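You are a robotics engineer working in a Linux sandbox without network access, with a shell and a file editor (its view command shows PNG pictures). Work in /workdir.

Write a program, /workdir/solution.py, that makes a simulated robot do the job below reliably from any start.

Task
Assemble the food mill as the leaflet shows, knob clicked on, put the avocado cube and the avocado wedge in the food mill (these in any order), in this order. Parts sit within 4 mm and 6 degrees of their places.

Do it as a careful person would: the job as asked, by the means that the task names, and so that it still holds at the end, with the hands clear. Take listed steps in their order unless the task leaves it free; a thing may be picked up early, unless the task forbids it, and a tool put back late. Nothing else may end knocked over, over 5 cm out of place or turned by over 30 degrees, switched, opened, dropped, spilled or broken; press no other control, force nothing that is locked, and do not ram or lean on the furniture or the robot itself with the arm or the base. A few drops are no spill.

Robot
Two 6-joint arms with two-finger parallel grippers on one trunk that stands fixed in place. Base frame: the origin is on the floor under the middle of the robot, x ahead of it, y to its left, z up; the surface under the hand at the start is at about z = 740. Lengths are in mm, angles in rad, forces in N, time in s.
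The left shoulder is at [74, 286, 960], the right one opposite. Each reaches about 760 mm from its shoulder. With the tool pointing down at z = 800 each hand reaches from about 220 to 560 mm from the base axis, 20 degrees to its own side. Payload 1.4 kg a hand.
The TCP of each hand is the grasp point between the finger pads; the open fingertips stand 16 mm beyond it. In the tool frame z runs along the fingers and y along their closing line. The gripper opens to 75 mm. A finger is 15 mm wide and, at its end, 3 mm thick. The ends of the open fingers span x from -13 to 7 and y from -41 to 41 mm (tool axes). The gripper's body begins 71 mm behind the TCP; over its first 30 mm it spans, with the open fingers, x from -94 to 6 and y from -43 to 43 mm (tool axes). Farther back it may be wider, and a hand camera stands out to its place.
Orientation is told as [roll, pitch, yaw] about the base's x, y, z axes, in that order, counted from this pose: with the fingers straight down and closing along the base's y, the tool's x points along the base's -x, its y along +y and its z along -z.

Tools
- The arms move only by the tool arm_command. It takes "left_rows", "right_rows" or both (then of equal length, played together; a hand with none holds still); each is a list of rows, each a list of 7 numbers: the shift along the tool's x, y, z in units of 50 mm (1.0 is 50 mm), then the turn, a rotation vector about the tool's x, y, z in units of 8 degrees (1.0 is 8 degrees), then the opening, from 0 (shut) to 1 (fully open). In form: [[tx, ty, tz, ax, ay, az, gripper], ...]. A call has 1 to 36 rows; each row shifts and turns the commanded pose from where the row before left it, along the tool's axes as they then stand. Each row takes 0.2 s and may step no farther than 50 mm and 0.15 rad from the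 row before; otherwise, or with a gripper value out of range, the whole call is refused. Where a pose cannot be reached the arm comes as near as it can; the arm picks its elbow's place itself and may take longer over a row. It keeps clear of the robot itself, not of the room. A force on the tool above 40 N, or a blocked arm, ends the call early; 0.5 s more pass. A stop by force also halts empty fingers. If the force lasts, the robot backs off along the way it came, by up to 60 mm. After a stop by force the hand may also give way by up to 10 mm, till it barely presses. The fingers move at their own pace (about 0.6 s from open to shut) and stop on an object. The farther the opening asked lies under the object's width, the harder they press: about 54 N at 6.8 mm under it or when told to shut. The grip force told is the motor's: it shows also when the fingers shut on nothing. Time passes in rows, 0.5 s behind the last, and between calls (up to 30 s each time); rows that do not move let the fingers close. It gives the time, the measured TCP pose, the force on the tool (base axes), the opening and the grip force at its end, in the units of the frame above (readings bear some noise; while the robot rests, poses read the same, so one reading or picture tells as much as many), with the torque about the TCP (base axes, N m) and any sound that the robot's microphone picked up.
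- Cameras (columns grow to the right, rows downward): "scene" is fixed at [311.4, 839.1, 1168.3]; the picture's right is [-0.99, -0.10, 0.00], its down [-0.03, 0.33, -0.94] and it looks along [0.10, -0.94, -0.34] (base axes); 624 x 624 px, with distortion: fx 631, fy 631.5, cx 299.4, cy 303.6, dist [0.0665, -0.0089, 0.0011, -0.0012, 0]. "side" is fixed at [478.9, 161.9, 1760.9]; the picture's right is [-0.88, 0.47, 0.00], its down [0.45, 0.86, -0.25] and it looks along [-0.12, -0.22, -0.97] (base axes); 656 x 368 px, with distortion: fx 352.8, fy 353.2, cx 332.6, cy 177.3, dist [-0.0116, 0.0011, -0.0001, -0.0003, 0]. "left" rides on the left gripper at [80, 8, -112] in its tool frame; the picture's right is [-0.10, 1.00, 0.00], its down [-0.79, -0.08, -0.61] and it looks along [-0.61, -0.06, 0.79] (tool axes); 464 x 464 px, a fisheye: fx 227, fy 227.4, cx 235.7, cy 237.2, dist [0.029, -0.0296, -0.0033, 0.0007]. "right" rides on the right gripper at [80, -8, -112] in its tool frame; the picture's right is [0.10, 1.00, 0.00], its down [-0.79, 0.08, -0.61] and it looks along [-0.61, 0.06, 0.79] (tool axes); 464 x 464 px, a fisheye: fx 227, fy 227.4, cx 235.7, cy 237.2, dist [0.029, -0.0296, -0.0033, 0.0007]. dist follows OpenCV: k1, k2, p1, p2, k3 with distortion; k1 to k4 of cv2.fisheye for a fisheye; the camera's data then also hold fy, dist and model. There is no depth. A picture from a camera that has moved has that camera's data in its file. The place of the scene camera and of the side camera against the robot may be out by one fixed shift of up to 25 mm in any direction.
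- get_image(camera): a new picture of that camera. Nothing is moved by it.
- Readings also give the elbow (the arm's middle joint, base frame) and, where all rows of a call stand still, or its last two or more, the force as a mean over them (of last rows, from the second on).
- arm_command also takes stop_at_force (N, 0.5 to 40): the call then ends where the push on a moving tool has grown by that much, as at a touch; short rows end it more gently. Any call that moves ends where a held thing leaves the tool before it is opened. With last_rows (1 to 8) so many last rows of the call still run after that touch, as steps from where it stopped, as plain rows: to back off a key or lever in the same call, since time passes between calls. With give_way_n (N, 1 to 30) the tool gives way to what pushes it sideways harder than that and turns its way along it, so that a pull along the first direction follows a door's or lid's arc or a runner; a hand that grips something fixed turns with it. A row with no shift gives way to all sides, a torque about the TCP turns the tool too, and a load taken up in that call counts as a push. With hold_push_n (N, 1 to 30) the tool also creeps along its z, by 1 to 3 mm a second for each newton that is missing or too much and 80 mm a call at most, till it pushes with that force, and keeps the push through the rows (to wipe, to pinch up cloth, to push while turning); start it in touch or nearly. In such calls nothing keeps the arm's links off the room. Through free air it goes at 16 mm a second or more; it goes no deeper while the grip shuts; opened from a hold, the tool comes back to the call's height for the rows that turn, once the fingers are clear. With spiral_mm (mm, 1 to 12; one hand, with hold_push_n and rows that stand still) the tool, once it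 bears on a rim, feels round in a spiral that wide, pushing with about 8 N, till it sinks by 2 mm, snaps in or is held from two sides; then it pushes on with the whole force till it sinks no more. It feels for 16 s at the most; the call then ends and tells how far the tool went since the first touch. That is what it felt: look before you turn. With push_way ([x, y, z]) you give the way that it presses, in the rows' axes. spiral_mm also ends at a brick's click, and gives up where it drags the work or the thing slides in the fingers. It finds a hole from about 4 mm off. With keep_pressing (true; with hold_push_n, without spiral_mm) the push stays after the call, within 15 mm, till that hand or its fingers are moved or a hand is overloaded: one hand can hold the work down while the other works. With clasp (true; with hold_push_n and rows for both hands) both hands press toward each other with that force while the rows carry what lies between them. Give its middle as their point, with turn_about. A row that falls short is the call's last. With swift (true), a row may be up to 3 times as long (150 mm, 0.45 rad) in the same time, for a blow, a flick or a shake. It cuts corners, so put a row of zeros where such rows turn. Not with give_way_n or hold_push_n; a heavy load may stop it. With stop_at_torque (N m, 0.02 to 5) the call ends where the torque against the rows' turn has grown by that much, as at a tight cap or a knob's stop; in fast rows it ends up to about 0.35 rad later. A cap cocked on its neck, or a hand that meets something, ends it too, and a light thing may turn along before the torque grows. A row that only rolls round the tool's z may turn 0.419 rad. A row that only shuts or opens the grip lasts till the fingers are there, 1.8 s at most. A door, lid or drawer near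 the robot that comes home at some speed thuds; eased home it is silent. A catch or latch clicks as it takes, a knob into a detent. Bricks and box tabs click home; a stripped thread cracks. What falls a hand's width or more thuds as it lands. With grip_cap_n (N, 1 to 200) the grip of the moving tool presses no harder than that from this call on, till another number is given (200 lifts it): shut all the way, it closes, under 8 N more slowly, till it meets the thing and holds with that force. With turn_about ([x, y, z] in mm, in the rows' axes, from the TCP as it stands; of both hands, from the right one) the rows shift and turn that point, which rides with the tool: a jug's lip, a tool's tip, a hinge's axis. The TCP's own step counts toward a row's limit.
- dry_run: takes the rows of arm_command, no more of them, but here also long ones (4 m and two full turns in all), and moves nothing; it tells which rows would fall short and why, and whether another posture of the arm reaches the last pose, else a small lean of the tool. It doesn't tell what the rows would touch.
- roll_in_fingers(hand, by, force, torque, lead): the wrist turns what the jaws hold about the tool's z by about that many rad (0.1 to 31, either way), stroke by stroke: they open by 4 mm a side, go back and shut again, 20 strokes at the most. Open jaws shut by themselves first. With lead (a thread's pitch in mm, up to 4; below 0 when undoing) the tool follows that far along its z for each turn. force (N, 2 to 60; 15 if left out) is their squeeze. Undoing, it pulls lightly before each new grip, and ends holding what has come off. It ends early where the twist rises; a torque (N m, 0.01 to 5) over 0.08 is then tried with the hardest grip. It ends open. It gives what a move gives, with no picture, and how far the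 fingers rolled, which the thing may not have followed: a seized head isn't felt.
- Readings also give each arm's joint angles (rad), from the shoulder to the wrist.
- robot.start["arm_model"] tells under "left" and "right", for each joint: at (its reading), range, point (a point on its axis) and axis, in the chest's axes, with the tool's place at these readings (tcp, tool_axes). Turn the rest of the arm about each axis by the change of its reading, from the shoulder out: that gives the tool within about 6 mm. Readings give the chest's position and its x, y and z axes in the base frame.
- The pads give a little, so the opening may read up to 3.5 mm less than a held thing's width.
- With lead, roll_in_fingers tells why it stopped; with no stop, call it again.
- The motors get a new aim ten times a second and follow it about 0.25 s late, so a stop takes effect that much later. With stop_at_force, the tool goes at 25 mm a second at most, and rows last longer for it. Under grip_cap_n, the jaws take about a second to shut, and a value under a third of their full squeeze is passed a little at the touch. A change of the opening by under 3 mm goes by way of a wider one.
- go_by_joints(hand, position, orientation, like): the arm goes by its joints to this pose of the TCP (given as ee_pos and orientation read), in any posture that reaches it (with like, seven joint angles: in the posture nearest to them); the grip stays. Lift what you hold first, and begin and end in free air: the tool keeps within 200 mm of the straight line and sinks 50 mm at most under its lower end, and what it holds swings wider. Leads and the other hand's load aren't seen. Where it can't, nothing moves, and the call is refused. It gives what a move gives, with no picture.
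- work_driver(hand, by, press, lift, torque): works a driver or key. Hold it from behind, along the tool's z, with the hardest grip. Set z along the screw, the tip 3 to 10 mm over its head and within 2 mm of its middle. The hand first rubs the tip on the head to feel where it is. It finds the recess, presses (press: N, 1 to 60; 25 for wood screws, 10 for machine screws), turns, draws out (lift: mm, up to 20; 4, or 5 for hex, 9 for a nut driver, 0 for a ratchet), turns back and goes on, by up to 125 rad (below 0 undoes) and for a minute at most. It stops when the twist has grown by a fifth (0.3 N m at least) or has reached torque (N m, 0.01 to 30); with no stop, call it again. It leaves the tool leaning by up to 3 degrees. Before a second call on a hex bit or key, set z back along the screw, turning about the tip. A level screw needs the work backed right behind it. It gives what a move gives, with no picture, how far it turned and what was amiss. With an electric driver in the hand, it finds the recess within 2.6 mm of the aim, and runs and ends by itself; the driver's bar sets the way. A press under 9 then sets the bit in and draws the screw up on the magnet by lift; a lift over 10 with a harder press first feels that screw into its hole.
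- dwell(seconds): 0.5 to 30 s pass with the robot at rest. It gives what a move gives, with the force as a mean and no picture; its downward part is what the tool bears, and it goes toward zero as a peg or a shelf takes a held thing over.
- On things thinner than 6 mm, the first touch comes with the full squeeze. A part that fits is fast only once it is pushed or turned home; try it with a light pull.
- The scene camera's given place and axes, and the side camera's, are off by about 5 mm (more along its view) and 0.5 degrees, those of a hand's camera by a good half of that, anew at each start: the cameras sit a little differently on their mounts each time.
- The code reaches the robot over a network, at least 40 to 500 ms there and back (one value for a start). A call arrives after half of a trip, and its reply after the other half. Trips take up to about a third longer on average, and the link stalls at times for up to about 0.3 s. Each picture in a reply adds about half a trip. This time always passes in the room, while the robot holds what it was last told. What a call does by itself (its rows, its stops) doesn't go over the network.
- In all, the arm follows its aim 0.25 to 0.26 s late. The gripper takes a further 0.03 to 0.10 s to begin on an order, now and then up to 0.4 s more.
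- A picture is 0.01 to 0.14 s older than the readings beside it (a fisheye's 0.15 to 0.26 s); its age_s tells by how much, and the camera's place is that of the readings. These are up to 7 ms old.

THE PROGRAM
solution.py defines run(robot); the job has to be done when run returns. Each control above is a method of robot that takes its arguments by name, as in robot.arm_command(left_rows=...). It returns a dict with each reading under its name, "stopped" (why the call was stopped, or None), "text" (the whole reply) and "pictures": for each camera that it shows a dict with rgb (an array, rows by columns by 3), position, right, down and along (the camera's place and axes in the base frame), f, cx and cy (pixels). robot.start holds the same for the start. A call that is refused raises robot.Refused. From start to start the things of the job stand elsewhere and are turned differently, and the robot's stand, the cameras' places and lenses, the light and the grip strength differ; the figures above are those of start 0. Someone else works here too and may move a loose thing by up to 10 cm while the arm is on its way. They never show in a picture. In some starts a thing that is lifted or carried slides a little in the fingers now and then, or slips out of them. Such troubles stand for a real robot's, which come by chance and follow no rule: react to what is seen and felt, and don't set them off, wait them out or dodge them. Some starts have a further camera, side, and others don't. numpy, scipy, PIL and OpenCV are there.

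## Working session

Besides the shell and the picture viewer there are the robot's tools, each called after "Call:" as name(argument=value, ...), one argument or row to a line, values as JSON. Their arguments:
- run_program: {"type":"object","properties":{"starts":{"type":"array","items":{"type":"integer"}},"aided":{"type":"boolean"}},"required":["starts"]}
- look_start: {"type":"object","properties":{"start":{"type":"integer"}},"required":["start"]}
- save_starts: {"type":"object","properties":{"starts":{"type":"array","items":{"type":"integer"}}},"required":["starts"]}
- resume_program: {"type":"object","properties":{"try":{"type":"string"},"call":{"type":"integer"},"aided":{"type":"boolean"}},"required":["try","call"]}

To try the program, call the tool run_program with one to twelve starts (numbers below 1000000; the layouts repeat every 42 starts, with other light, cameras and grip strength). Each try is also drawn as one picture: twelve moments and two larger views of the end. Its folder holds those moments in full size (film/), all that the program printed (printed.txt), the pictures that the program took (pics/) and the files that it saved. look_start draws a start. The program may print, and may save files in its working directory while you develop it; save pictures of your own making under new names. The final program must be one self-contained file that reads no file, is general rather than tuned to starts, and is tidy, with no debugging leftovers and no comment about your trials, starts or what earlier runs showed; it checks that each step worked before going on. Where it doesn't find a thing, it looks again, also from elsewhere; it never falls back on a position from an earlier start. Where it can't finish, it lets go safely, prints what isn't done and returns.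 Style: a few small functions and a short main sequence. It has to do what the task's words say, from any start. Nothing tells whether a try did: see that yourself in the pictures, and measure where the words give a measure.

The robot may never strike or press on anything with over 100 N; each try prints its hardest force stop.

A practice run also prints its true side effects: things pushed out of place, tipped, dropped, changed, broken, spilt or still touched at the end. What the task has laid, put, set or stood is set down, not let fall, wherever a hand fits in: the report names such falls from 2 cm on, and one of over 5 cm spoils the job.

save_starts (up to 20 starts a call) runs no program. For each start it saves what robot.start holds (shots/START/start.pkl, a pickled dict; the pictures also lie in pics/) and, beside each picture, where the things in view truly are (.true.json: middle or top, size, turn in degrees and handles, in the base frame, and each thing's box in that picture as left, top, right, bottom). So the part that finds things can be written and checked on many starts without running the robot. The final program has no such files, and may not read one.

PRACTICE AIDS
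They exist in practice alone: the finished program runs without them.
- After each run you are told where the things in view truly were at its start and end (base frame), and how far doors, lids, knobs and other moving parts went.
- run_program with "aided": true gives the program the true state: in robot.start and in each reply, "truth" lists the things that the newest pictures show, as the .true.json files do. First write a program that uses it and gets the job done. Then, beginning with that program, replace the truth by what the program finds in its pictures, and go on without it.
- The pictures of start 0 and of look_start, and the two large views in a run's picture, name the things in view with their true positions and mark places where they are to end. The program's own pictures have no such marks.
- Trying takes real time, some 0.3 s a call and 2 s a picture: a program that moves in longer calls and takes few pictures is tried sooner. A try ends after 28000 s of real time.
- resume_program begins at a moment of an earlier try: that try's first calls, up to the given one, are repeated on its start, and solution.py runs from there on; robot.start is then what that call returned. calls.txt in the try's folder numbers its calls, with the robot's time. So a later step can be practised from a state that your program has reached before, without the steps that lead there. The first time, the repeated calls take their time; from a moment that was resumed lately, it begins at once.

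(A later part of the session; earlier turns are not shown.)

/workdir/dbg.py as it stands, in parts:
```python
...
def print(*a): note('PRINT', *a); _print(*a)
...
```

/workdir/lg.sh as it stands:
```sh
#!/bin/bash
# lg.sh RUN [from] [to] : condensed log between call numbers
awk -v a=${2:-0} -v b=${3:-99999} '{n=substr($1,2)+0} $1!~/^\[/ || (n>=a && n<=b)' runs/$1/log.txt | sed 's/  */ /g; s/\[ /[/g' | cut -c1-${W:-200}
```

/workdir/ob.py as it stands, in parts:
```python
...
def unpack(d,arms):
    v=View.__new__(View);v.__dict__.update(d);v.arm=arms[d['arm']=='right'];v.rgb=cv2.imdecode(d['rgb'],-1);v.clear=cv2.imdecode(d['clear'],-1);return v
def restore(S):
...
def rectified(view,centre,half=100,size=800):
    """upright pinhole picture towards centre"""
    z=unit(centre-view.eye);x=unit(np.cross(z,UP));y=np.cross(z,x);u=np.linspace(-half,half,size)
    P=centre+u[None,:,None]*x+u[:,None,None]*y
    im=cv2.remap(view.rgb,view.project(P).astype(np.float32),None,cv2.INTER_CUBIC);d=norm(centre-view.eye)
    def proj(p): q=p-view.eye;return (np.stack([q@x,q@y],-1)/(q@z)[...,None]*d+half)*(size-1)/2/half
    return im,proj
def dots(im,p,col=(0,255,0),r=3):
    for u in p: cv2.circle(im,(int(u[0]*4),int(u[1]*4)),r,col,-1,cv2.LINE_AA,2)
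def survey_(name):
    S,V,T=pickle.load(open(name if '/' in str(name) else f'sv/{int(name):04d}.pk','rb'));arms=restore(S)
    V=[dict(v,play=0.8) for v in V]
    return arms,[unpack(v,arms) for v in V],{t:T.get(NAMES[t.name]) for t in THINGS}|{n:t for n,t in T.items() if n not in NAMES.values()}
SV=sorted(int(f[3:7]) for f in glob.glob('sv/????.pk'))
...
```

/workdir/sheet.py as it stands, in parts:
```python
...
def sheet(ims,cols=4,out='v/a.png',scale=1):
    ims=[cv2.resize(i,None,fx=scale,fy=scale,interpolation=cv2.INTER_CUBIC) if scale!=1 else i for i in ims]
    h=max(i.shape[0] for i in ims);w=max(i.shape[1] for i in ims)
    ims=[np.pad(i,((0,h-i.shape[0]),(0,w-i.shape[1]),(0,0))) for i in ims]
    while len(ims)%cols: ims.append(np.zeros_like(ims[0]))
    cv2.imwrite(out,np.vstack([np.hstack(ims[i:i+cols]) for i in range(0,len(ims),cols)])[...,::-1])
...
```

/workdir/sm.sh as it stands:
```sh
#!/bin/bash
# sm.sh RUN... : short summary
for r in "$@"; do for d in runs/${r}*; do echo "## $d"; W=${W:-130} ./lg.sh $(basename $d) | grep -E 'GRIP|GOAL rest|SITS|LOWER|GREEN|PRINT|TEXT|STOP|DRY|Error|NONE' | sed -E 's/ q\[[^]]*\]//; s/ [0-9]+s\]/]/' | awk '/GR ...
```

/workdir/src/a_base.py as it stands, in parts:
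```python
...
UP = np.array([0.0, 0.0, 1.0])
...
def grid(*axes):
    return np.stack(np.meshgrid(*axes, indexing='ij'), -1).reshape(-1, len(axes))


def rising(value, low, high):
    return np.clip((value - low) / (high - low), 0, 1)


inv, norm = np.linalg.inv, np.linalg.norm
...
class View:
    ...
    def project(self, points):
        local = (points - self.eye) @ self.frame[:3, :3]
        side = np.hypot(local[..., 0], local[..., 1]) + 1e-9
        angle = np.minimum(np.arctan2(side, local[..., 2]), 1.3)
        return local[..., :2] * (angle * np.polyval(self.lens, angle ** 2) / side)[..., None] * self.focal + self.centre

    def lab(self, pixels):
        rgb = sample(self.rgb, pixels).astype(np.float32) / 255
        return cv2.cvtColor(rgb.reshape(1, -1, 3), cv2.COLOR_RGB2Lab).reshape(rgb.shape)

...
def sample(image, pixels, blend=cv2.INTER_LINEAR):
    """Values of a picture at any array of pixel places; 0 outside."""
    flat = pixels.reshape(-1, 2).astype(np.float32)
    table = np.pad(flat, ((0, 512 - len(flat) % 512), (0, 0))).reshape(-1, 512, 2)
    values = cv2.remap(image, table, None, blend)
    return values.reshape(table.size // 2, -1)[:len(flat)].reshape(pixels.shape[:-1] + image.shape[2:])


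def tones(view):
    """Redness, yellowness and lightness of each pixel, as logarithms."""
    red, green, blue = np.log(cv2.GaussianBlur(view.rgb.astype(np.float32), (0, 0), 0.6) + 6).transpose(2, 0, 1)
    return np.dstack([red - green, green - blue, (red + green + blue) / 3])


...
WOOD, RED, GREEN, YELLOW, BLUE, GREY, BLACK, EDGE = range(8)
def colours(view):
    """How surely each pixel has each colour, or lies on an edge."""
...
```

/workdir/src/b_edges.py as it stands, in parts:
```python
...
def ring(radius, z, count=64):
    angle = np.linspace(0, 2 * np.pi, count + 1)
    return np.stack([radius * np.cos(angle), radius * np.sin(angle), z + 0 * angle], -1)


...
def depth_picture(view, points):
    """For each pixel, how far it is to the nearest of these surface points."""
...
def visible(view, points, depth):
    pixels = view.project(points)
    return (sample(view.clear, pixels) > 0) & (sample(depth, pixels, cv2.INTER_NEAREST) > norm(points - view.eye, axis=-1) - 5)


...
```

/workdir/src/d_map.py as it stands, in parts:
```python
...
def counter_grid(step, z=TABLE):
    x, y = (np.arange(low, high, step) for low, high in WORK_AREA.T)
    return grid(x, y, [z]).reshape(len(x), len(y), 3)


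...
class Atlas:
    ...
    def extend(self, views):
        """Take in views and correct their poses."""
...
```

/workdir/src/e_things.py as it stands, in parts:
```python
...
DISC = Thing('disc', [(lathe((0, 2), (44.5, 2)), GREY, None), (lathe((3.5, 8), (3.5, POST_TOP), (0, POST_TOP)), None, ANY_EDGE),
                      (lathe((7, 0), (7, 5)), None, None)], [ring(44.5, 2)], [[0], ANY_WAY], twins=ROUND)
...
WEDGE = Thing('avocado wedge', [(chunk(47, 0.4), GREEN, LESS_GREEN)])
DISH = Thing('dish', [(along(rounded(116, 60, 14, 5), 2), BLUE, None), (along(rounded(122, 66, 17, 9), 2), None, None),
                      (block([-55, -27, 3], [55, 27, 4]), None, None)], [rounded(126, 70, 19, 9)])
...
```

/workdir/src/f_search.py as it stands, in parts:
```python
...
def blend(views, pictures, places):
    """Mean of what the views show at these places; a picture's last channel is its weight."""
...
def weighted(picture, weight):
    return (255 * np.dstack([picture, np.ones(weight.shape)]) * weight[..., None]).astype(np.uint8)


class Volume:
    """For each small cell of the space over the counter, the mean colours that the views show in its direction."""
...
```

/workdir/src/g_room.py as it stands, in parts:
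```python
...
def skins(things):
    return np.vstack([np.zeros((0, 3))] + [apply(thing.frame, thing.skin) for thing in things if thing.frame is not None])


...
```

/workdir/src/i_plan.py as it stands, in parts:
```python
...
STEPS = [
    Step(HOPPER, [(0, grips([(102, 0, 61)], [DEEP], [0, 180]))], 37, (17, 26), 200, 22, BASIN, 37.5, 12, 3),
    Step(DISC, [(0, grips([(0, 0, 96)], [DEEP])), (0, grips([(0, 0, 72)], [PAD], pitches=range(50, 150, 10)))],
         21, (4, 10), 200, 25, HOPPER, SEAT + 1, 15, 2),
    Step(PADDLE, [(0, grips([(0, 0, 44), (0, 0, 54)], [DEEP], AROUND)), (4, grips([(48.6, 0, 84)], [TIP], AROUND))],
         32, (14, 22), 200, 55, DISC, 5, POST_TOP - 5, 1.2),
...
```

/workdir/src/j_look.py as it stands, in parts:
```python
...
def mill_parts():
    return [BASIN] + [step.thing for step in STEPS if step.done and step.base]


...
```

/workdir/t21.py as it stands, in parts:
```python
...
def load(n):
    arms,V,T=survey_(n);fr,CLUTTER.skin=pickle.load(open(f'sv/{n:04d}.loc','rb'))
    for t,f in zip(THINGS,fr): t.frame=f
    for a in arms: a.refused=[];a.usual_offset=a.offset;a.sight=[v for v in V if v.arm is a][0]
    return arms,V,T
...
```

```bash
cd /workdir && ./sm.sh 028
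```

```text
## runs/028_start0

[44] GRIP hopper left h77 p35 1.3 [79] LOWER -0.4 [84] SITS True [-0.8 0.4 0.1] 
[88] GRIP disc right h15 p25 0.2 [121] LOWER 0.1 [126] SITS True [0.7 -0.5 -0. ] 
[130] GRIP paddle right h74 p2 4.8 [143] GOAL rest [277.3 -95.8 747.1] h99 p-5 10.0 
[155] GRIP paddle right h106 p-10 3.7 [195] LOWER -1.6 [200] SITS True [-0.9 1.4 -1.6] 
[204] GRIP spring right h-13 p-40 2.0 [237] LOWER 22.1 [262] LOWER 23.8 [289] LOWER -2.2 [294] SITS True [0.8 1.6 -1.8] 
[298] GRIP knob left h-38 p35 0.2 [331] LOWER 1.0 [332] TEXT heard: snap 
[340] GRIP avocado wedge right h9 p-20 2.4 [377] LOWER -1.7 [384] GREEN True [398.6 10.4 801.4] T[397. 7. 815.] y79 t54 
[386] GRIP avocado cube right h88 p-20 0.9 [423] LOWER -1.0 [430] GREEN False [404.4 -19.8 811.4] T[397. -21. 806.] y119 t87 
[430] PRINT Trouble: the avocado cube is not in its place. [474] find avocado cube 0.30 NONE T[397. -21. 806.] y119 t87 [474] GREEN False False T[397. -21. 806.] y119 t87 
[474] GRIP avocado cube right h45 p23 4.8 [511] LOWER -2.6 [518] GREEN False [408.9 -28.2 810.1] T[408. -26. 808.] y147 t90 
[518] PRINT Trouble: the avocado cube is not in its place. [562] find avocado cube 0.46 NONE T[408. -26. 808.] y147 t90 [562] GREEN False False T[408. -26. 808.] y147 t90 
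[562] GRIP avocado cube right h57 p19 3.9 
[565] PRINT Trouble: the avocado cube is not where it was. 
[565] PRINT Not done: avocado cube 
## runs/028_start23

[44] GRIP hopper left h-70 p25 0.1 
[63] PRINT Trouble: the mill is not where it was. 
[94] PRINT Trouble: the mill is not where it was. [141] LOWER -0.3 [146] SITS True [-0.4 4.1 -1.3] 
[150] GRIP disc right h7 p35 0.4 [183] LOWER 0.4 [188] SITS True [0.6 -0.7 0.7] 
[192] GRIP paddle left h-17 p47 6.4 [205] GOAL rest [394.6 174.9 747.1] h-40 p45 6.0 
[217] GRIP paddle left h-35 p0 0.8 [266] LOWER 0.9 [271] SITS True [0.8 -0.2 -1.8] 
[275] GRIP spring right h44 p45 16.8 [288] GOAL rest [433.3 165.8 747.2] h10 p40 9.4 
[299] GRIP spring left h-80 p-10 1.0 [333] LOWER 0.1 [338] SITS True [-0.7 -0.7 -2.2] 
[342] GRIP knob right h14 p40 0.7 [373] TEXT heard: snap [375] LOWER -0.5 
[383] GRIP avocado wedge right h-18 p-10 5.2 
[386] PRINT Trouble: the avocado wedge is not where it was. 
[386] PRINT Not done: avocado wedge, avocado cube 
## runs/028_start27

[44] GRIP hopper left h-84 p35 1.2 [79] LOWER -0.5 [84] SITS True [-1.4 -0.8 -1.1] 
[88] GRIP disc right h11 p40 0.4 [121] LOWER 0.3 [126] SITS True [1.5 1.1 -1. ] 
[130] GRIP paddle right h88 p-6 3.3 [143] GOAL rest [240.9 -272.6 747.1] h19 p-6 10.4 [152] TEXT heard: thud, thud 
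[155] GRIP paddle right h26 p-10 3.3 
[158] PRINT Trouble: the paddle is not where it was. [202] find paddle 0.35 NONE T[224. -130. 48.] y48 t89 
[202] GRIP paddle right h28 p-9 3.7 
[205] PRINT Trouble: the paddle is not where it was. 
[249] GRIP paddle left h-32 p71 11.0 
[255] PRINT Trouble: the paddle is not where it was. 
[255] PRINT Not done: paddle, spring, knob, avocado wedge, avocado cube 
## runs/028_start5

[44] GRIP hopper left h-91 p-20 0.7 [79] LOWER 1.0 [84] SITS True [-0.5 1. 0.8] 
[88] GRIP disc right h32 p35 0.3 [121] LOWER -0.1 [126] SITS True [1.4 0.5 -0. ] 
[130] GRIP paddle left h-6 p18 0.2 [170] LOWER -0.9 [175] SITS True [0.4 2.1 -2.2] 
[179] GRIP spring left h-61 p20 0.6 [213] LOWER -0.8 [218] SITS True [0.9 0.6 -2. ] 
[222] GRIP knob left h-82 p30 5.9 [235] GOAL rest [292.5 -58.7 751.2] h-40 p30 5.7 
[246] GRIP knob right h-40 p-25 0.5 [279] LOWER 0.5 [280] TEXT heard: snap 
[288] GRIP avocado wedge left h-89 p30 1.9 [325] LOWER -2.9 [332] GREEN True [356.8 106.4 801.4] T[352. 111. 809.] y60 t26 
[334] GRIP avocado cube left h-101 p50 1.6 [371] LOWER -2.1 [378] GREEN True [374.8 138.5 801.5] T[368. 147. 800.] y22 t4 
[380] PRINT The mill is assembled and both pieces of avocado are in it. 
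```

```bash
cd /workdir && ./lg.sh 028_start27 128 160 | cut -c1-170; ls runs/028_start27/film | head -20
```

```text
[128 308s] fingers 74.9 0.0N
[130 316s] fingers 74.9 0.0N
[130 316s] ==== DO paddle
[130 316s] GRIP paddle right h88 p-6 q[0.4 0.4 2.2 0.5 1.7 -1.1] 3.3
[132 326s] approach True right [325. -235.5 776.1] off [0.5 -1. -0.4] trunk 97
[133 326s] best_move paddle [1.9 0.9 0.2] 0deg
[133 326s] o17 paddle moved [-0.4 0.3 -0.7] drift tilt53.7 z744.8 pad0.68(245) T[316. -230. 767.] y132 t57
[134 330s] shift [-0.4 1.8 1.7] z851.7 lag[0.5 1.4 1.7] F[0.2 0.9 1.3] w32.4
[135 332s] shift [1.6 0.2 1. ] z831.1 lag[1.9 1.6 3. ] F[-0.4 0.6 1.2] w32.4
[136 332s] best_move paddle [0. 0. 0.] 0deg
[136 332s] o18 paddle moved [0.6 0.4 -1. ] drift [0.6 0.3 -0.1] tilt54.9 z744.7 pad0.69(244)/0.62(284) T[316. -230. 767.] y132 t57
[137 336s] shift [-0.6 -1.2 -3.5] z778.8 lag[1.7 0.6 -0.2] F[-0. -0.4 1.1] w32.4
[138 337s] shift [-0.8 -0.3 0.2] z774.5 lag[0.9 0.3 0.1] F[-1.4 -1.2 1.3] w32.4
[139 337s] best_move paddle [0.1 -1. 2.8] 0deg
[139 337s] o19 paddle moved [0.3 1.6 -1. ] drift [0.4 0.6 0. ] [0.2 1.6 0.3] tilt54.0 z745.8 pad0.67(246)/0.61(288)/0.56(360) T[316. -230. 767.] y132 t57
[140 341s] fingers 16.2 56.3N
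[141 343s] shift [-1.7 -1.2 -5. ] z779.5 lag[-1.9 -0.8 -4.9] F[-0.2 -0.2 -2.7] w16.2
[142 344s] shift [0.7 0.7 1.7] z791.2 lag[-1.1 -0.1 -3.3] F[0.5 -0.2 -2.5] w16.2
[143 346s] shift [-0.1 0.2 0. ] z801.2 lag[-1.1 0.1 -3.4] F[0.3 -0.3 -2.7] w16.2
[143 346s] GOAL rest [240.9 -272.6 747.1] h19 p-6 q[0.2 0.4 2.3 0.6 1.6 -0.1] 10.4
[145 356s] approach True right [270.5 -261.6 775.3] off [1.8 1.3 0.7] trunk 43
[146 358s] shift [0.5 -0.6 -0.6] z799.7 lag[2.3 0.6 0.2] F[-0.1 0.5 0.5] w16.1
[147 360s] shift [0.5 -0.5 1.1] z788.3 lag[2.7 0.1 1.4] F[-0. 0.2 0.5] w16.2
[148 362s] shift [0.1 -0.3 -0.9] z779.3 lag[2.7 -0.1 0.6] F[0.6 -0.2 0.8] w16.2
[149 363s] shift [-0.2 0.2 0.4] z776.6 lag[2.5 0.1 1. ] F[0.6 -0.3 0.3] w16.2
[150 364s] shift [0. -0.1 2.7] z775.0 lag[2.5 0. 3.7] F[-2.2 -0.7 4.7] w16.2
[151 367s] fingers 28.3 0.7N
[152 369s] TEXT heard: thud, thud
[152 369s] shift [-2.1 -0.8 -4.7] z782.2 lag[-0.9 -0.4 -1.1] F[-0.3 -0.1 -1.8] w28.3
[153 372s] shift [0.1 0.8 0.1] z844.9 lag[-0.4 0.4 -1.7] F[-1.2 -0.6 -1.2] w28.3
[155 378s] fingers 75.0 0.0N
[155 378s] GRIP paddle right h26 p-10 q[0.2 0.5 2.2 0.7 1.5 -0.3] 3.3
[157 387s] approach True right [272. -262.1 776.9] off [1.3 -0.2 0.9] trunk 61
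[158 387s] best_move paddle [8.1 -3. 1.1] 0deg
[158 387s] o20 paddle moved [-0.6 -0.5 -0.4] drift tilt58.8 z750.7 pad0.11(234) T[225. -130. 48.] y48 t89
[158 387s] PRINT Trouble: the paddle is not where it was.
00_0s.png
01_30s.png
02_57s.png
03_85s.png
04_109s.png
05_172s.png
06_222s.png
07_282s.png
08_357s.png
09_444s.png
10_559s.png
11_705s.png
```

View /workdir/runs/028_start27/film.png

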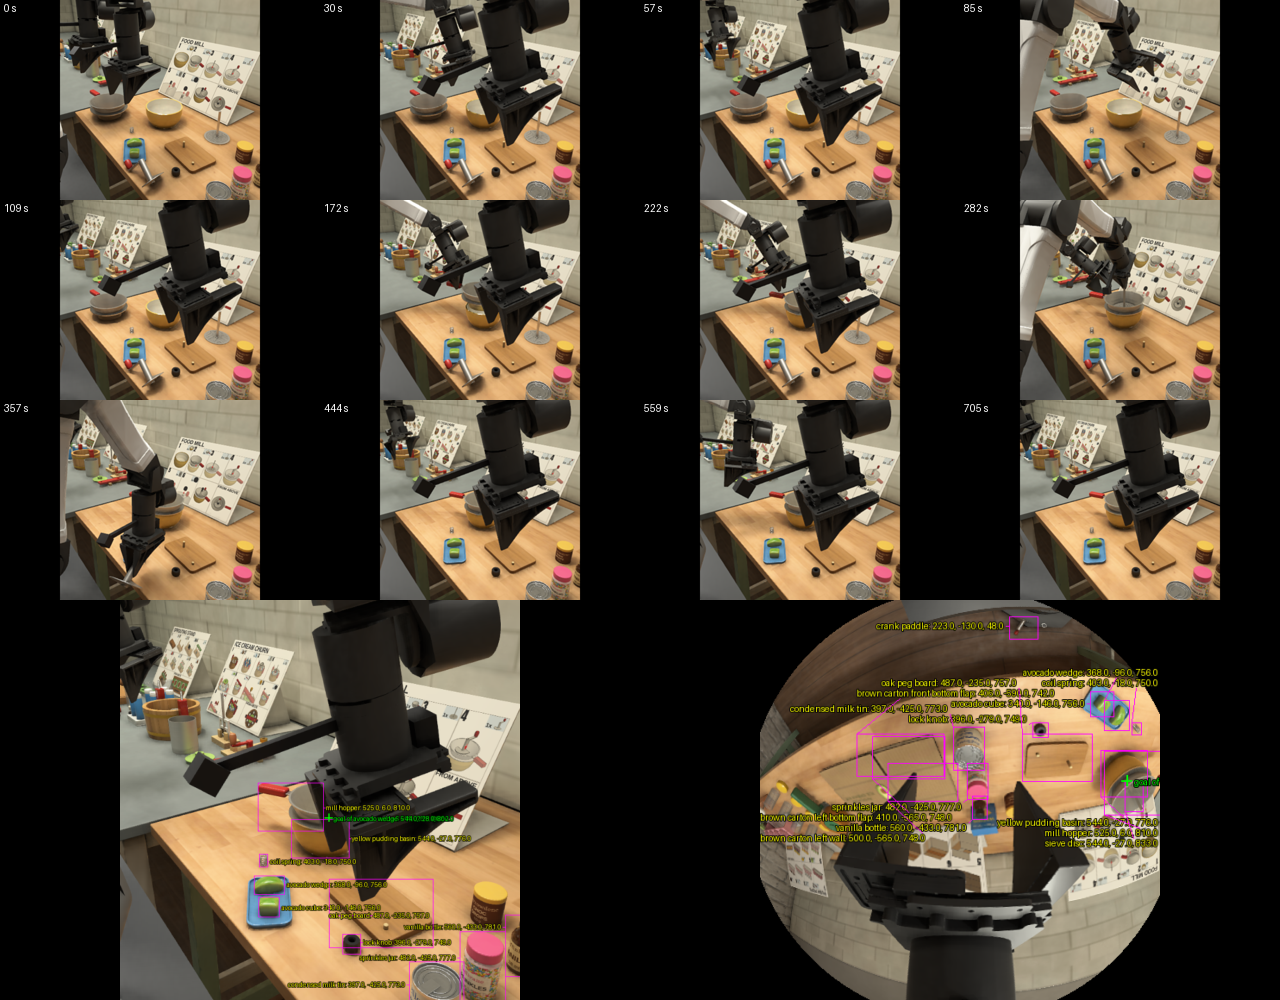

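```bash
cd /workdir && export OMP_NUM_THREADS=1 OPENBLAS_NUM_THREADS=1 && ls sv; cat > t23.py <<'E'
from ob import *
ims=[]
for n in ['runs/028_start27/survey44.pk','runs/028_start23/survey44.pk','runs/028_start0/survey44.pk','runs/028_start5/survey44.pk','runs/022_start3/survey44.pk','runs/022_start8/survey44.pk']:
    arms,V,T=survey_(n);vol=Volume(V)
    im=(255*blend(V,[weighted(v.rgb/255.,v.clear) for v in V],counter_grid(3))).astype(np.uint8)
    im[vol.counter^ndimage.binary_erosion(vol.counter)]=(0,255,0)
    ims.append(lab(cv2.resize(im[::-1,::-1],None,fx=1.7,fy=1.7),n[5:16]+' x%d'%(150+3*np.argmax(vol.counter[:,200]))))
sheet(ims,2)
E
python3 t23.py
```

```text
0003.cl
0003.loc
0003.pk
0006.cl
0006.loc
0006.pk
0018.cl
0018.loc
0018.pk
0047.cl
0047.loc
0047.pk
0050.cl
0050.loc
0050.pk
0051.cl
0051.loc
0051.pk
0058.cl
0058.loc
0058.pk
0059.cl
0059.loc
0059.pk
0065.cl
0065.loc
0065.pk
0067.cl
0067.loc
0067.pk
0069.cl
0069.loc
0069.pk
0073.cl
0073.loc
0073.pk
0077.cl
0077.loc
0077.pk
0086.cl
0086.loc
0086.pk
0126.cl
0126.loc
0126.pk
```

View /workdir/v/a.png

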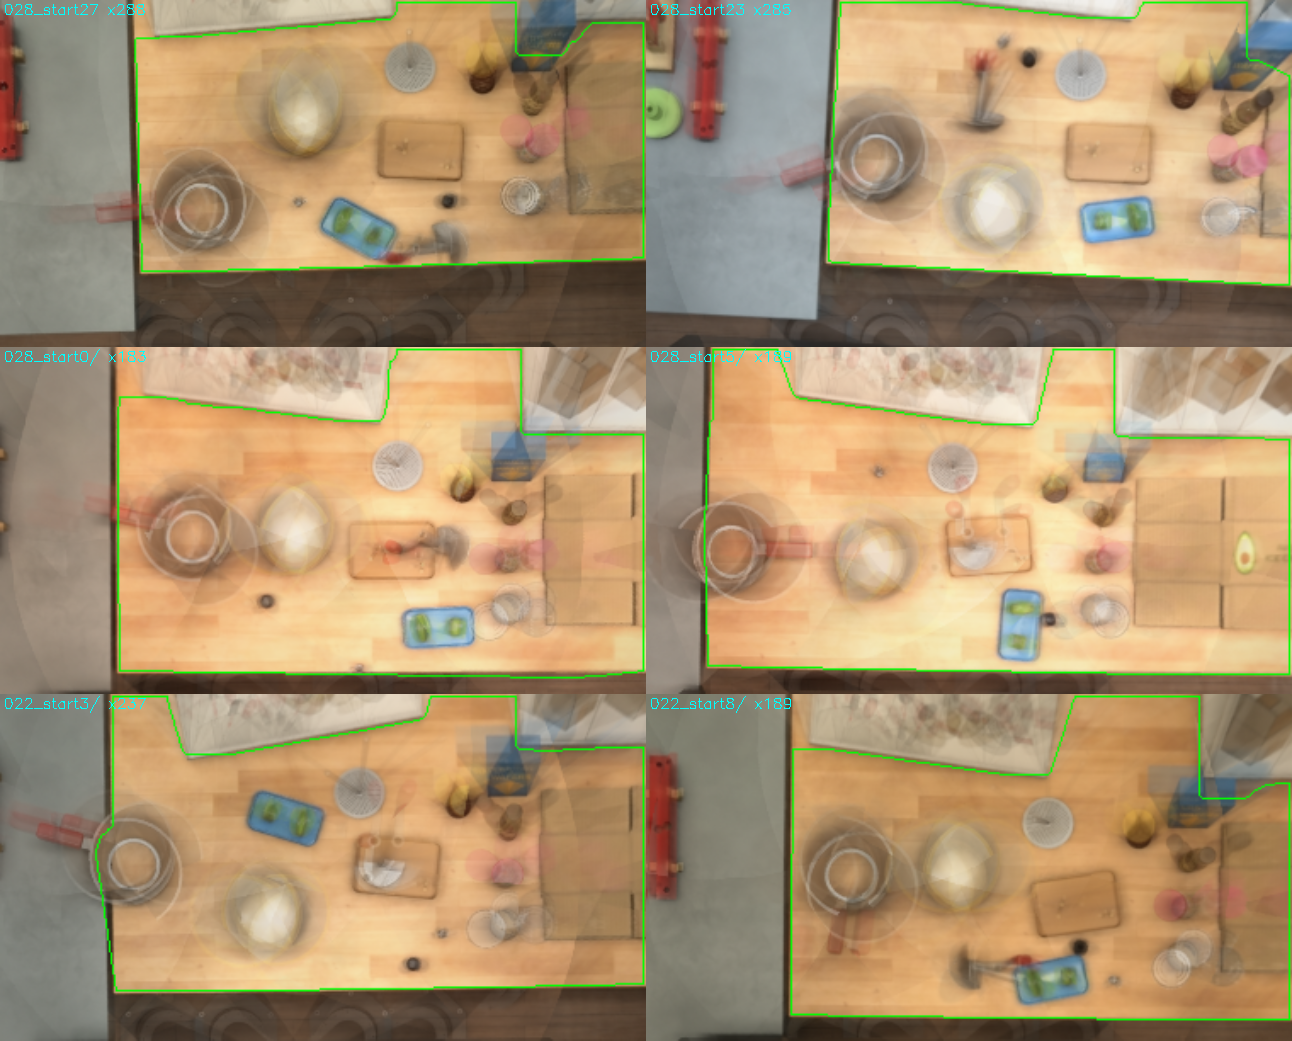

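```bash
cd /workdir && export OMP_NUM_THREADS=1 OPENBLAS_NUM_THREADS=1 && ls runs/028_*/green*; cat > t24.py <<'E'
from ob import *
ims=[]
for n in eval(sys.argv[1]):
    S,V,T=pickle.load(open('runs/'+n+'.pk','rb'));arms=restore(S);V=[unpack(v,arms) for v in V]
    v=min(V,key=lambda v:norm((v.eye-DISC.frame[:3,3])[:2]))
    c=DISC.frame[:3,3]+20*UP
    im,pr=rectified(v,c,85,420)
    g=colours(v)[...,GREEN];rgb=v.rgb;v.rgb=np.dstack([(255*g).astype(np.uint8)]*3);im2,_=rectified(v,c,85,420);v.rgb=rgb
    places = DISC.frame[:3, 3] + grid(*[np.arange(-58, 59, 2)] * 2, [20]);places=places[norm(places - DISC.frame[:3, 3], axis=1) < 60]
    seen=visible(v, places, depth_picture(v, skins(mill_parts())))
    dots(im2,pr(places[seen]),(255,0,0),2)
    if STEPS[5].done: dots(im2,pr(skins([WEDGE])[::3]),(0,100,255),3)
    ims+=[lab(im,n),im2]
sheet(ims,4,scale=0.8)
E
python3 t24.py "['028_start0/green384','028_start0/green430','028_start0/green474','028_start0/green518','028_start5/green332','028_start5/green378']"
```

```text
runs/028_start0/green384.pk
runs/028_start0/green430.pk
runs/028_start0/green474.pk
runs/028_start0/green518.pk
runs/028_start0/green562.pk
runs/028_start5/green332.pk
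runs/028_start5/green378.pk
```

View /workdir/v/a.png

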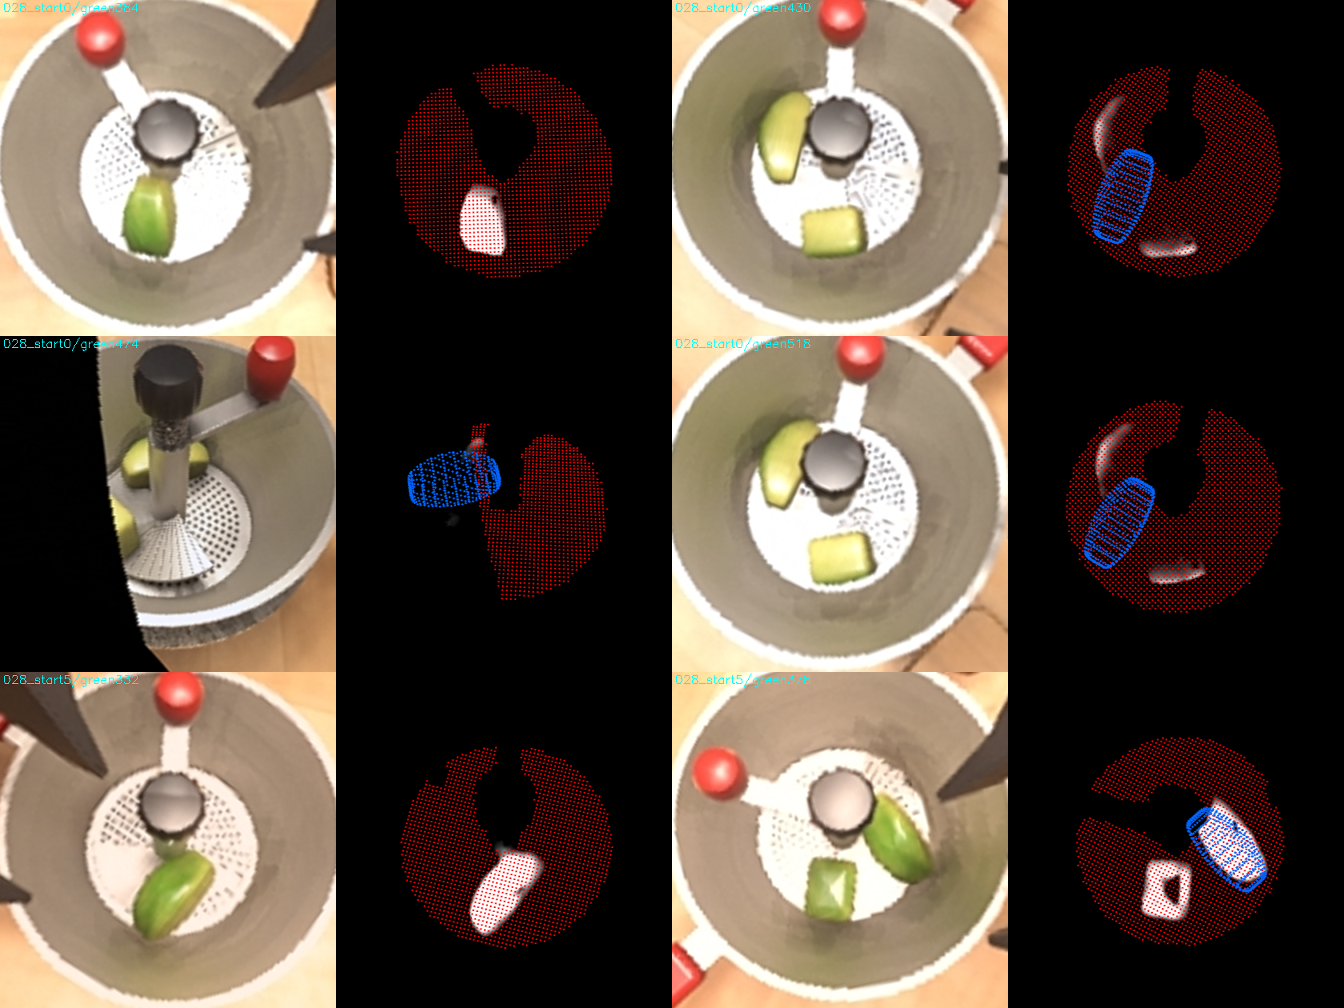

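```bash
cd /workdir && export OMP_NUM_THREADS=1 OPENBLAS_NUM_THREADS=1 && cat > t25.py <<'E'
from ob import *
def G(v):
    red,yellow,light=(tones(v)-v.arm.wood).transpose(2,0,1)
    return rising(red,-0.08,-0.16)*rising(yellow-red,0.24,0.36)*rising(yellow,-0.05,0.08)
ims=[]
def show(v,c,half,t):
    im,pr=rectified(v,c,half,210);g=G(v);rgb=v.rgb;v.rgb=(255*np.dstack([g,colours(v)[...,GREEN],g])).astype(np.uint8);im2,_=rectified(v,c,half,210);v.rgb=rgb
    ims.extend([lab(im,t),im2])
for n in ['028_start0/green384','028_start0/green430','028_start0/green474','028_start0/green518','028_start5/green332','028_start5/green378']:
    S,V,T=pickle.load(open('runs/'+n+'.pk','rb'));arms=restore(S);V=[unpack(v,arms) for v in V]
    show(min(V,key=lambda v:norm((v.eye-DISC.frame[:3,3])[:2])),DISC.frame[:3,3]+20*UP,85,n[4:])
for n in SV[:12]:
    arms,V,T=survey_(n);c=np.array(T[DISH]['centre'])
    V=[v for v in V if sample(v.clear,v.project(c+ring(70,0,12))).all()]
    show(min(V,key=lambda v:norm(v.eye-c)*(1+(v.eye-c)[2]/norm(v.eye-c))),c,150,str(n))
sheet(ims,6)
E
python3 t25.py
```

```text
(no output)
```

View /workdir/v/a.png

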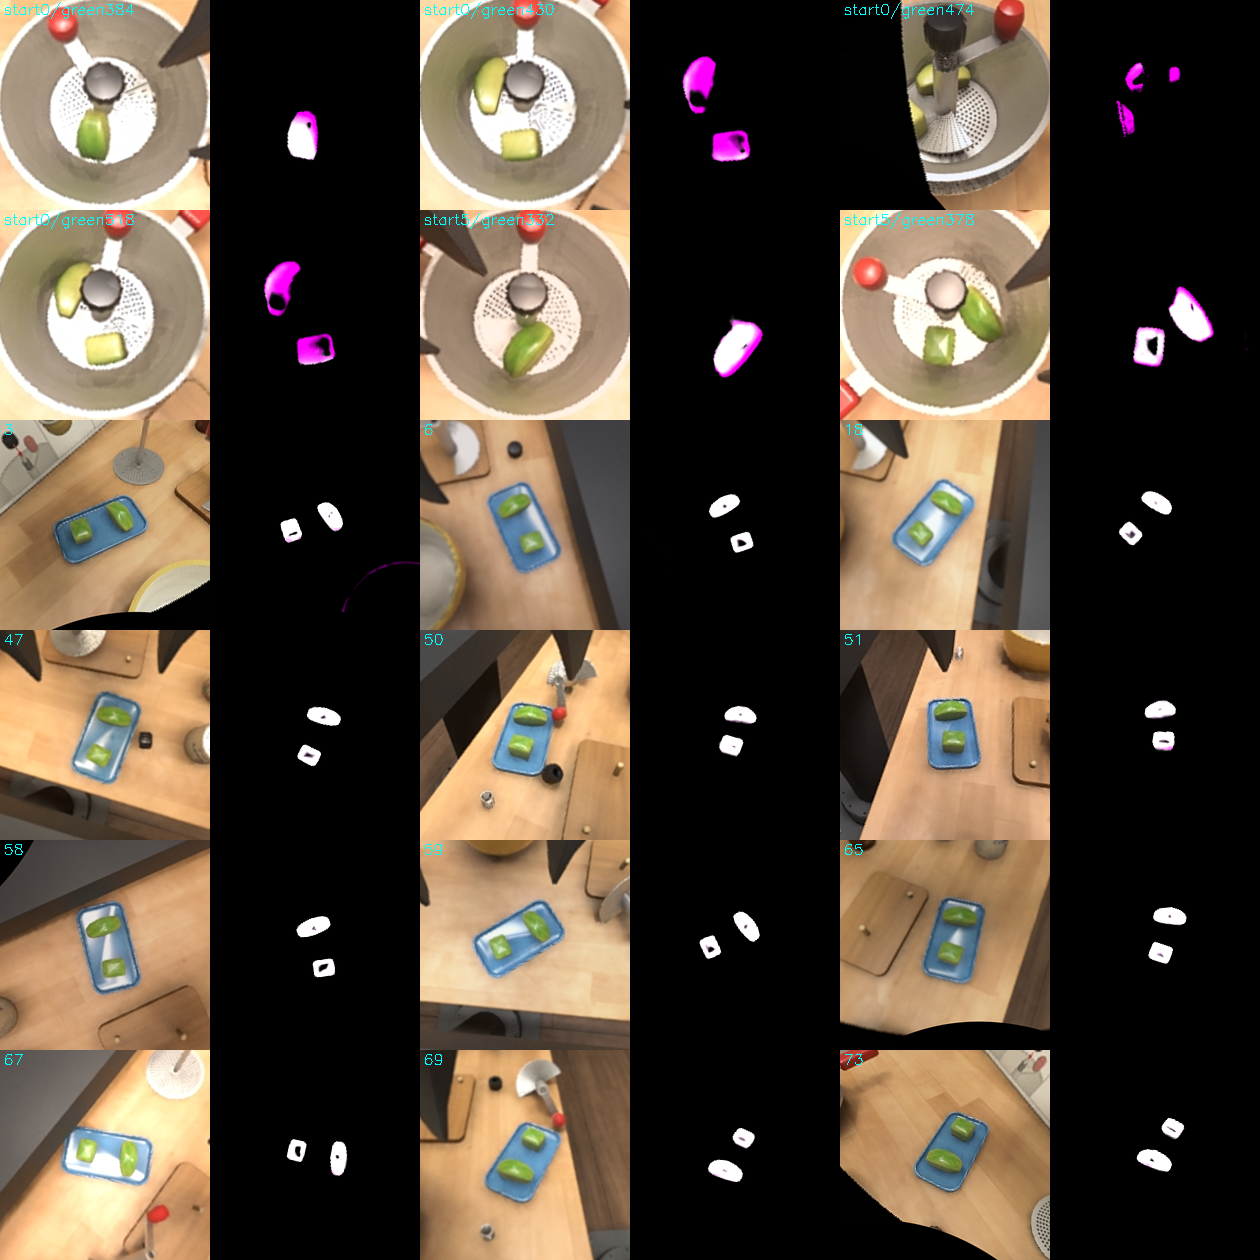

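```bash
cd /workdir && ./lg.sh 028_start23 44 150 | grep -v -E 'shift|fingers' | cut -c1-190; ./lg.sh 028_start23 380 400 | grep -v -E 'shift|fingers' | cut -c1-190; cat > t26.py <<'E'
import pickle,sys,numpy as np
f=open(f'runs/{sys.argv[1]}/rec.pk','rb');last={}
while 1:
    try: n,name,k,r=pickle.load(f)
    except EOFError: break
    for t in r.get('truth') or []:
        if any(s in t['name'] for s in sys.argv[2:]):
            c=np.array(t['centre'])
            if t['name'] not in last or np.linalg.norm(c-last[t['name']][1])>6: print(n,r.get('t'),t['name'],c,t['yaw'],t['tilt'],'since',last.get(t['name'],[0])[0])
            last[t['name']]=(n,c)
E
python3 t26.py 028_start23 basin dish
```

```text
[44 92s] find basin 0.85 [389.3 -94.8 776.1] t0 T[393. -75. 776.] y-174 t0
[44 92s] find hopper 0.72 [462. 146.7 774.7] t0 T[454. 169. 774.] y112 t0
[44 92s] find dish 0.86 [370.8 -311.3 747. ] t0 T[386. -291. 744.] y-80 t0
[44 92s] find board 0.80 [488.5 -299.3 762. ] t0 T[500. -272. 757.] y-90 t0
[44 92s] find disc 0.86 [625.4 -247.8 794.8] t0 T[636. -215. 793.] y-104 t0
[44 92s] find paddle 0.65 [585. -79.2 767.9] t53 T[588. -50. 767.] y30 t57
[44 92s] find avocado wedge 0.89 [375.1 -340.8 754.9] t0 T[391. -320. 756.] y-74 t0
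[44 92s] find avocado cube 0.88 [368.1 -283. 755.8] t0 T[381. -263. 756.] y-86 t0
[44 92s] find knob 0.95 [651.6 -157.2 747.5] t0 T[656. -124. 749.] y-93 t0
[44 92s] find spring 0.84 [682.5 -112.8 746.5] t90 T[684. -78. 747.] y47 t90
[44 92s] knob tilt 0 0.00 -0.21
[44 92s] ==== DO hopper
[44 92s] GRIP hopper left h-70 p25 q[0.2 0.5 1.9 0.5 1.2 -1. ] 0.1
[46 126s] approach True left [438.1 211.8 803.6] off [0.6 1.9 1. ] trunk 207
[47 126s] best_move hopper [2.1 0.3 0.4] 0deg
[47 126s] o1 hopper moved [-1.8 0.1 -0.1] drift tilt0.1 z741.0 hop0.72(625) T[454. 169. 774.] y112 t0
[50 130s] best_move hopper [1.4 -0.2 -1.6] 0deg
[50 130s] o2 hopper moved [-1.6 0.1 1.6] drift [-0.2 -0.1 0.1] tilt0.2 z741.1 hop0.71(625)/0.57(474) T[454. 169. 774.] y112 t0
[53 134s] best_move hopper [0. 0. 0.] 0deg
[53 134s] o3 hopper moved [0. 0.6 -0.4] drift [0. 0.6 -0.5] [0.1 0.6 -0.5] tilt0.2 z740.7 hop0.72(623)/0.59(475)/0.47(377) T[454. 169. 774.] y112 t0
[57 141s] GOAL mill [389.3 -94.8 778.6] h-50 p25 q[0.9 0.4 1.9 0.4 1.6 0. ] 0.1
[59 146s] approach True left [320.9 -13.3 841.1] off [-1.9 22.4 -4.5] trunk 76
[61 152s] WATCHER [404.6 -172.9 923.5] q[0.1 -0. 2.6 -0.6 0.8 0.1] room 47
[63 152s] best_move basin [4.5 0. 0. ] 0deg
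[63 152s] best_move hopper [-0.9 1.7 -9. ] 6deg
[63 152s] o4 hopper moved [-0.3 -2.1 -0.1] drift [0.3 -2.5 -1.4] [0.5 0.3 -0.1] tilt10.9 rel[-7.3 38.7 62.9] hop0.64(342)/0.68(751) bas0.17(76)/0.12(317) T[365. -14. 843.] y135 t11
[63 152s] PRINT Trouble: the mill is not where it was.
[69 172s] travel left [290. 400. 1000.] off [-4.2 -0.7 -4.6] 1.6deg
[88 212s] find basin 0.88 [358. -174.2 776.1] t0 T[366. -155. 776.] y-161 t0
[88 212s] ==== DO hopper
[88 212s] GOAL mill [358. -174.2 778.6] h-60 p31 q[1. 0.5 1.8 0.3 1.5 -0. ] 0.1
[90 240s] approach True left [304.6 -80.5 842.1] off [11. 19.4 -0.9] trunk 68
[92 244s] WATCHER [343.6 -305.9 883.8] q[-0.3 -0.1 2.5 0.2 1. 0.1] room 103
[94 244s] best_move basin [0. 0. 0.] 0deg
[94 244s] best_move hopper [-1.1 2.5 -8.5] 7deg
[94 244s] o5 hopper moved [-1.6 1.1 1.1] drift [-0.3 -0.4 2.1] [-0.1 0.9 0.7] tilt11.7 rel[14.1 40.2 67.3] hop0.64(360)/0.74(621) bas0.18(137)/0.08(301) T[359. -91. 846.] y127 t12
[94 244s] PRINT Trouble: the mill is not where it was.
[100 264s] travel left [290. 400. 1000.] off [-3.8 -2.4 -4. ] 1.7deg
[119 304s] find basin 0.90 [318.7 -243.7 776.8] t0 T[330. -226. 776.] y-164 t0
[119 304s] ==== DO hopper
[119 304s] GOAL mill [318.7 -243.7 779.3] h-60 p39 q[1.2 0.6 1.8 0.1 1.6 0.1] 0.2
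[121 332s] approach True left [265. -149.3 842.7] off [-2.9 9.3 -7.9] trunk 22
[123 337s] WATCHER [302.7 -374.8 885.1] q[-0.6 -0.1 2.4 0.5 0.8 -0.3] room 115
[125 337s] best_move basin [0. 0. 0.] 0deg
[125 337s] best_move hopper [0. 0. 0.] 0deg
[125 337s] o6 hopper moved [0.5 -0.4 -1.1] drift [0.5 -0.3 -0.4] [0.4 0.9 -1.2] tilt4.3 rel[-4.3 17.1 68.1] hop0.62(365)/0.76(658) bas0.47(200)/0.81(270) T[305. -179. 845.] y123 t4
[129 344s] o7 hopper moved [-1.4 -3.2 -0.4] drift [-1.4 -3.3 -0.5] [0.1 -0. 0.1] tilt15.3 rel[-8.4 8. 83.2] hop0.66(364)/0.78(727) bas0.69(253)/0.67(271) T[306. -195. 866.] y123 t15
[133 347s] o8 hopper moved [0.1 0. -0.2] drift [0.1 -0.1 -0.4] [-0. -0.1 0. ] tilt15.4 rel[-6.5 11.2 71.3] hop0.67(366)/0.78(717) bas0.64(237)/0.69(258) T[308. -191. 854.] y123 t16
[141 356s] o9 hopper moved [-0.5 4.3 0.9] drift [0.3 2.9 0.6] [0. -0.2 -0. ] tilt0.6 rel[-0.8 3.7 37.2] hop0.57(316)/0.77(641) bas0.14(54)/0.34(228) T[310. -193. 811.] y122 t1
[141 356s] LOWER -0.3
[146 363s] o10 hopper moved [0.2 0.2 -1. ] drift [-0.1 -0. -0.4] [0.2 0.1 0.1] tilt0.1 rel[-0.4 4.1 36.2] hop0.67(610)/0.74(660) bas0.14(156)/0.30(250) T[310. -193. 810.] y122 t0
[146 363s] SITS True [-0.4 4.1 -1.3]
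[150 376s] ==== DO disc
[150 376s] GRIP disc right h7 p35 q[0.1 0.8 1.3 0.4 1.6 -0. ] 0.4
[383 801s] ==== DO avocado wedge
[383 801s] GRIP avocado wedge right h-18 p-10 q[-0.2 0.8 1.7 0.9 1.5 0.1] 5.2
[385 807s] approach True right [381.5 -339.7 768.3] off [-0.1 0.1 5.6] trunk 149
[386 807s] best_move avocado wedge [-5.2 15.2 -2. ] 0deg
[386 807s] o50 avocado wedge moved [0.8 2.5 0.1] drift tilt0.0 z741.4 avo0.17(86) T[398. -357. 756.] y-64 t0
[386 807s] PRINT Trouble: the avocado wedge is not where it was.
[386 807s] PRINT Not done: avocado wedge, avocado cube
1 1.6 yellow pudding basin [393. -75. 776.] -174.0 0 since 0
1 1.6 blue tasting dish [ 386. -291.  744.] -80.0 0 since 0
59 145.7 yellow pudding basin [ 366. -155.  776.] -161.0 0 since 58
90 239.6 yellow pudding basin [ 330. -226.  776.] -164.0 0 since 89
90 239.6 blue tasting dish [ 388. -330.  744.] -70.0 0 since 89
```

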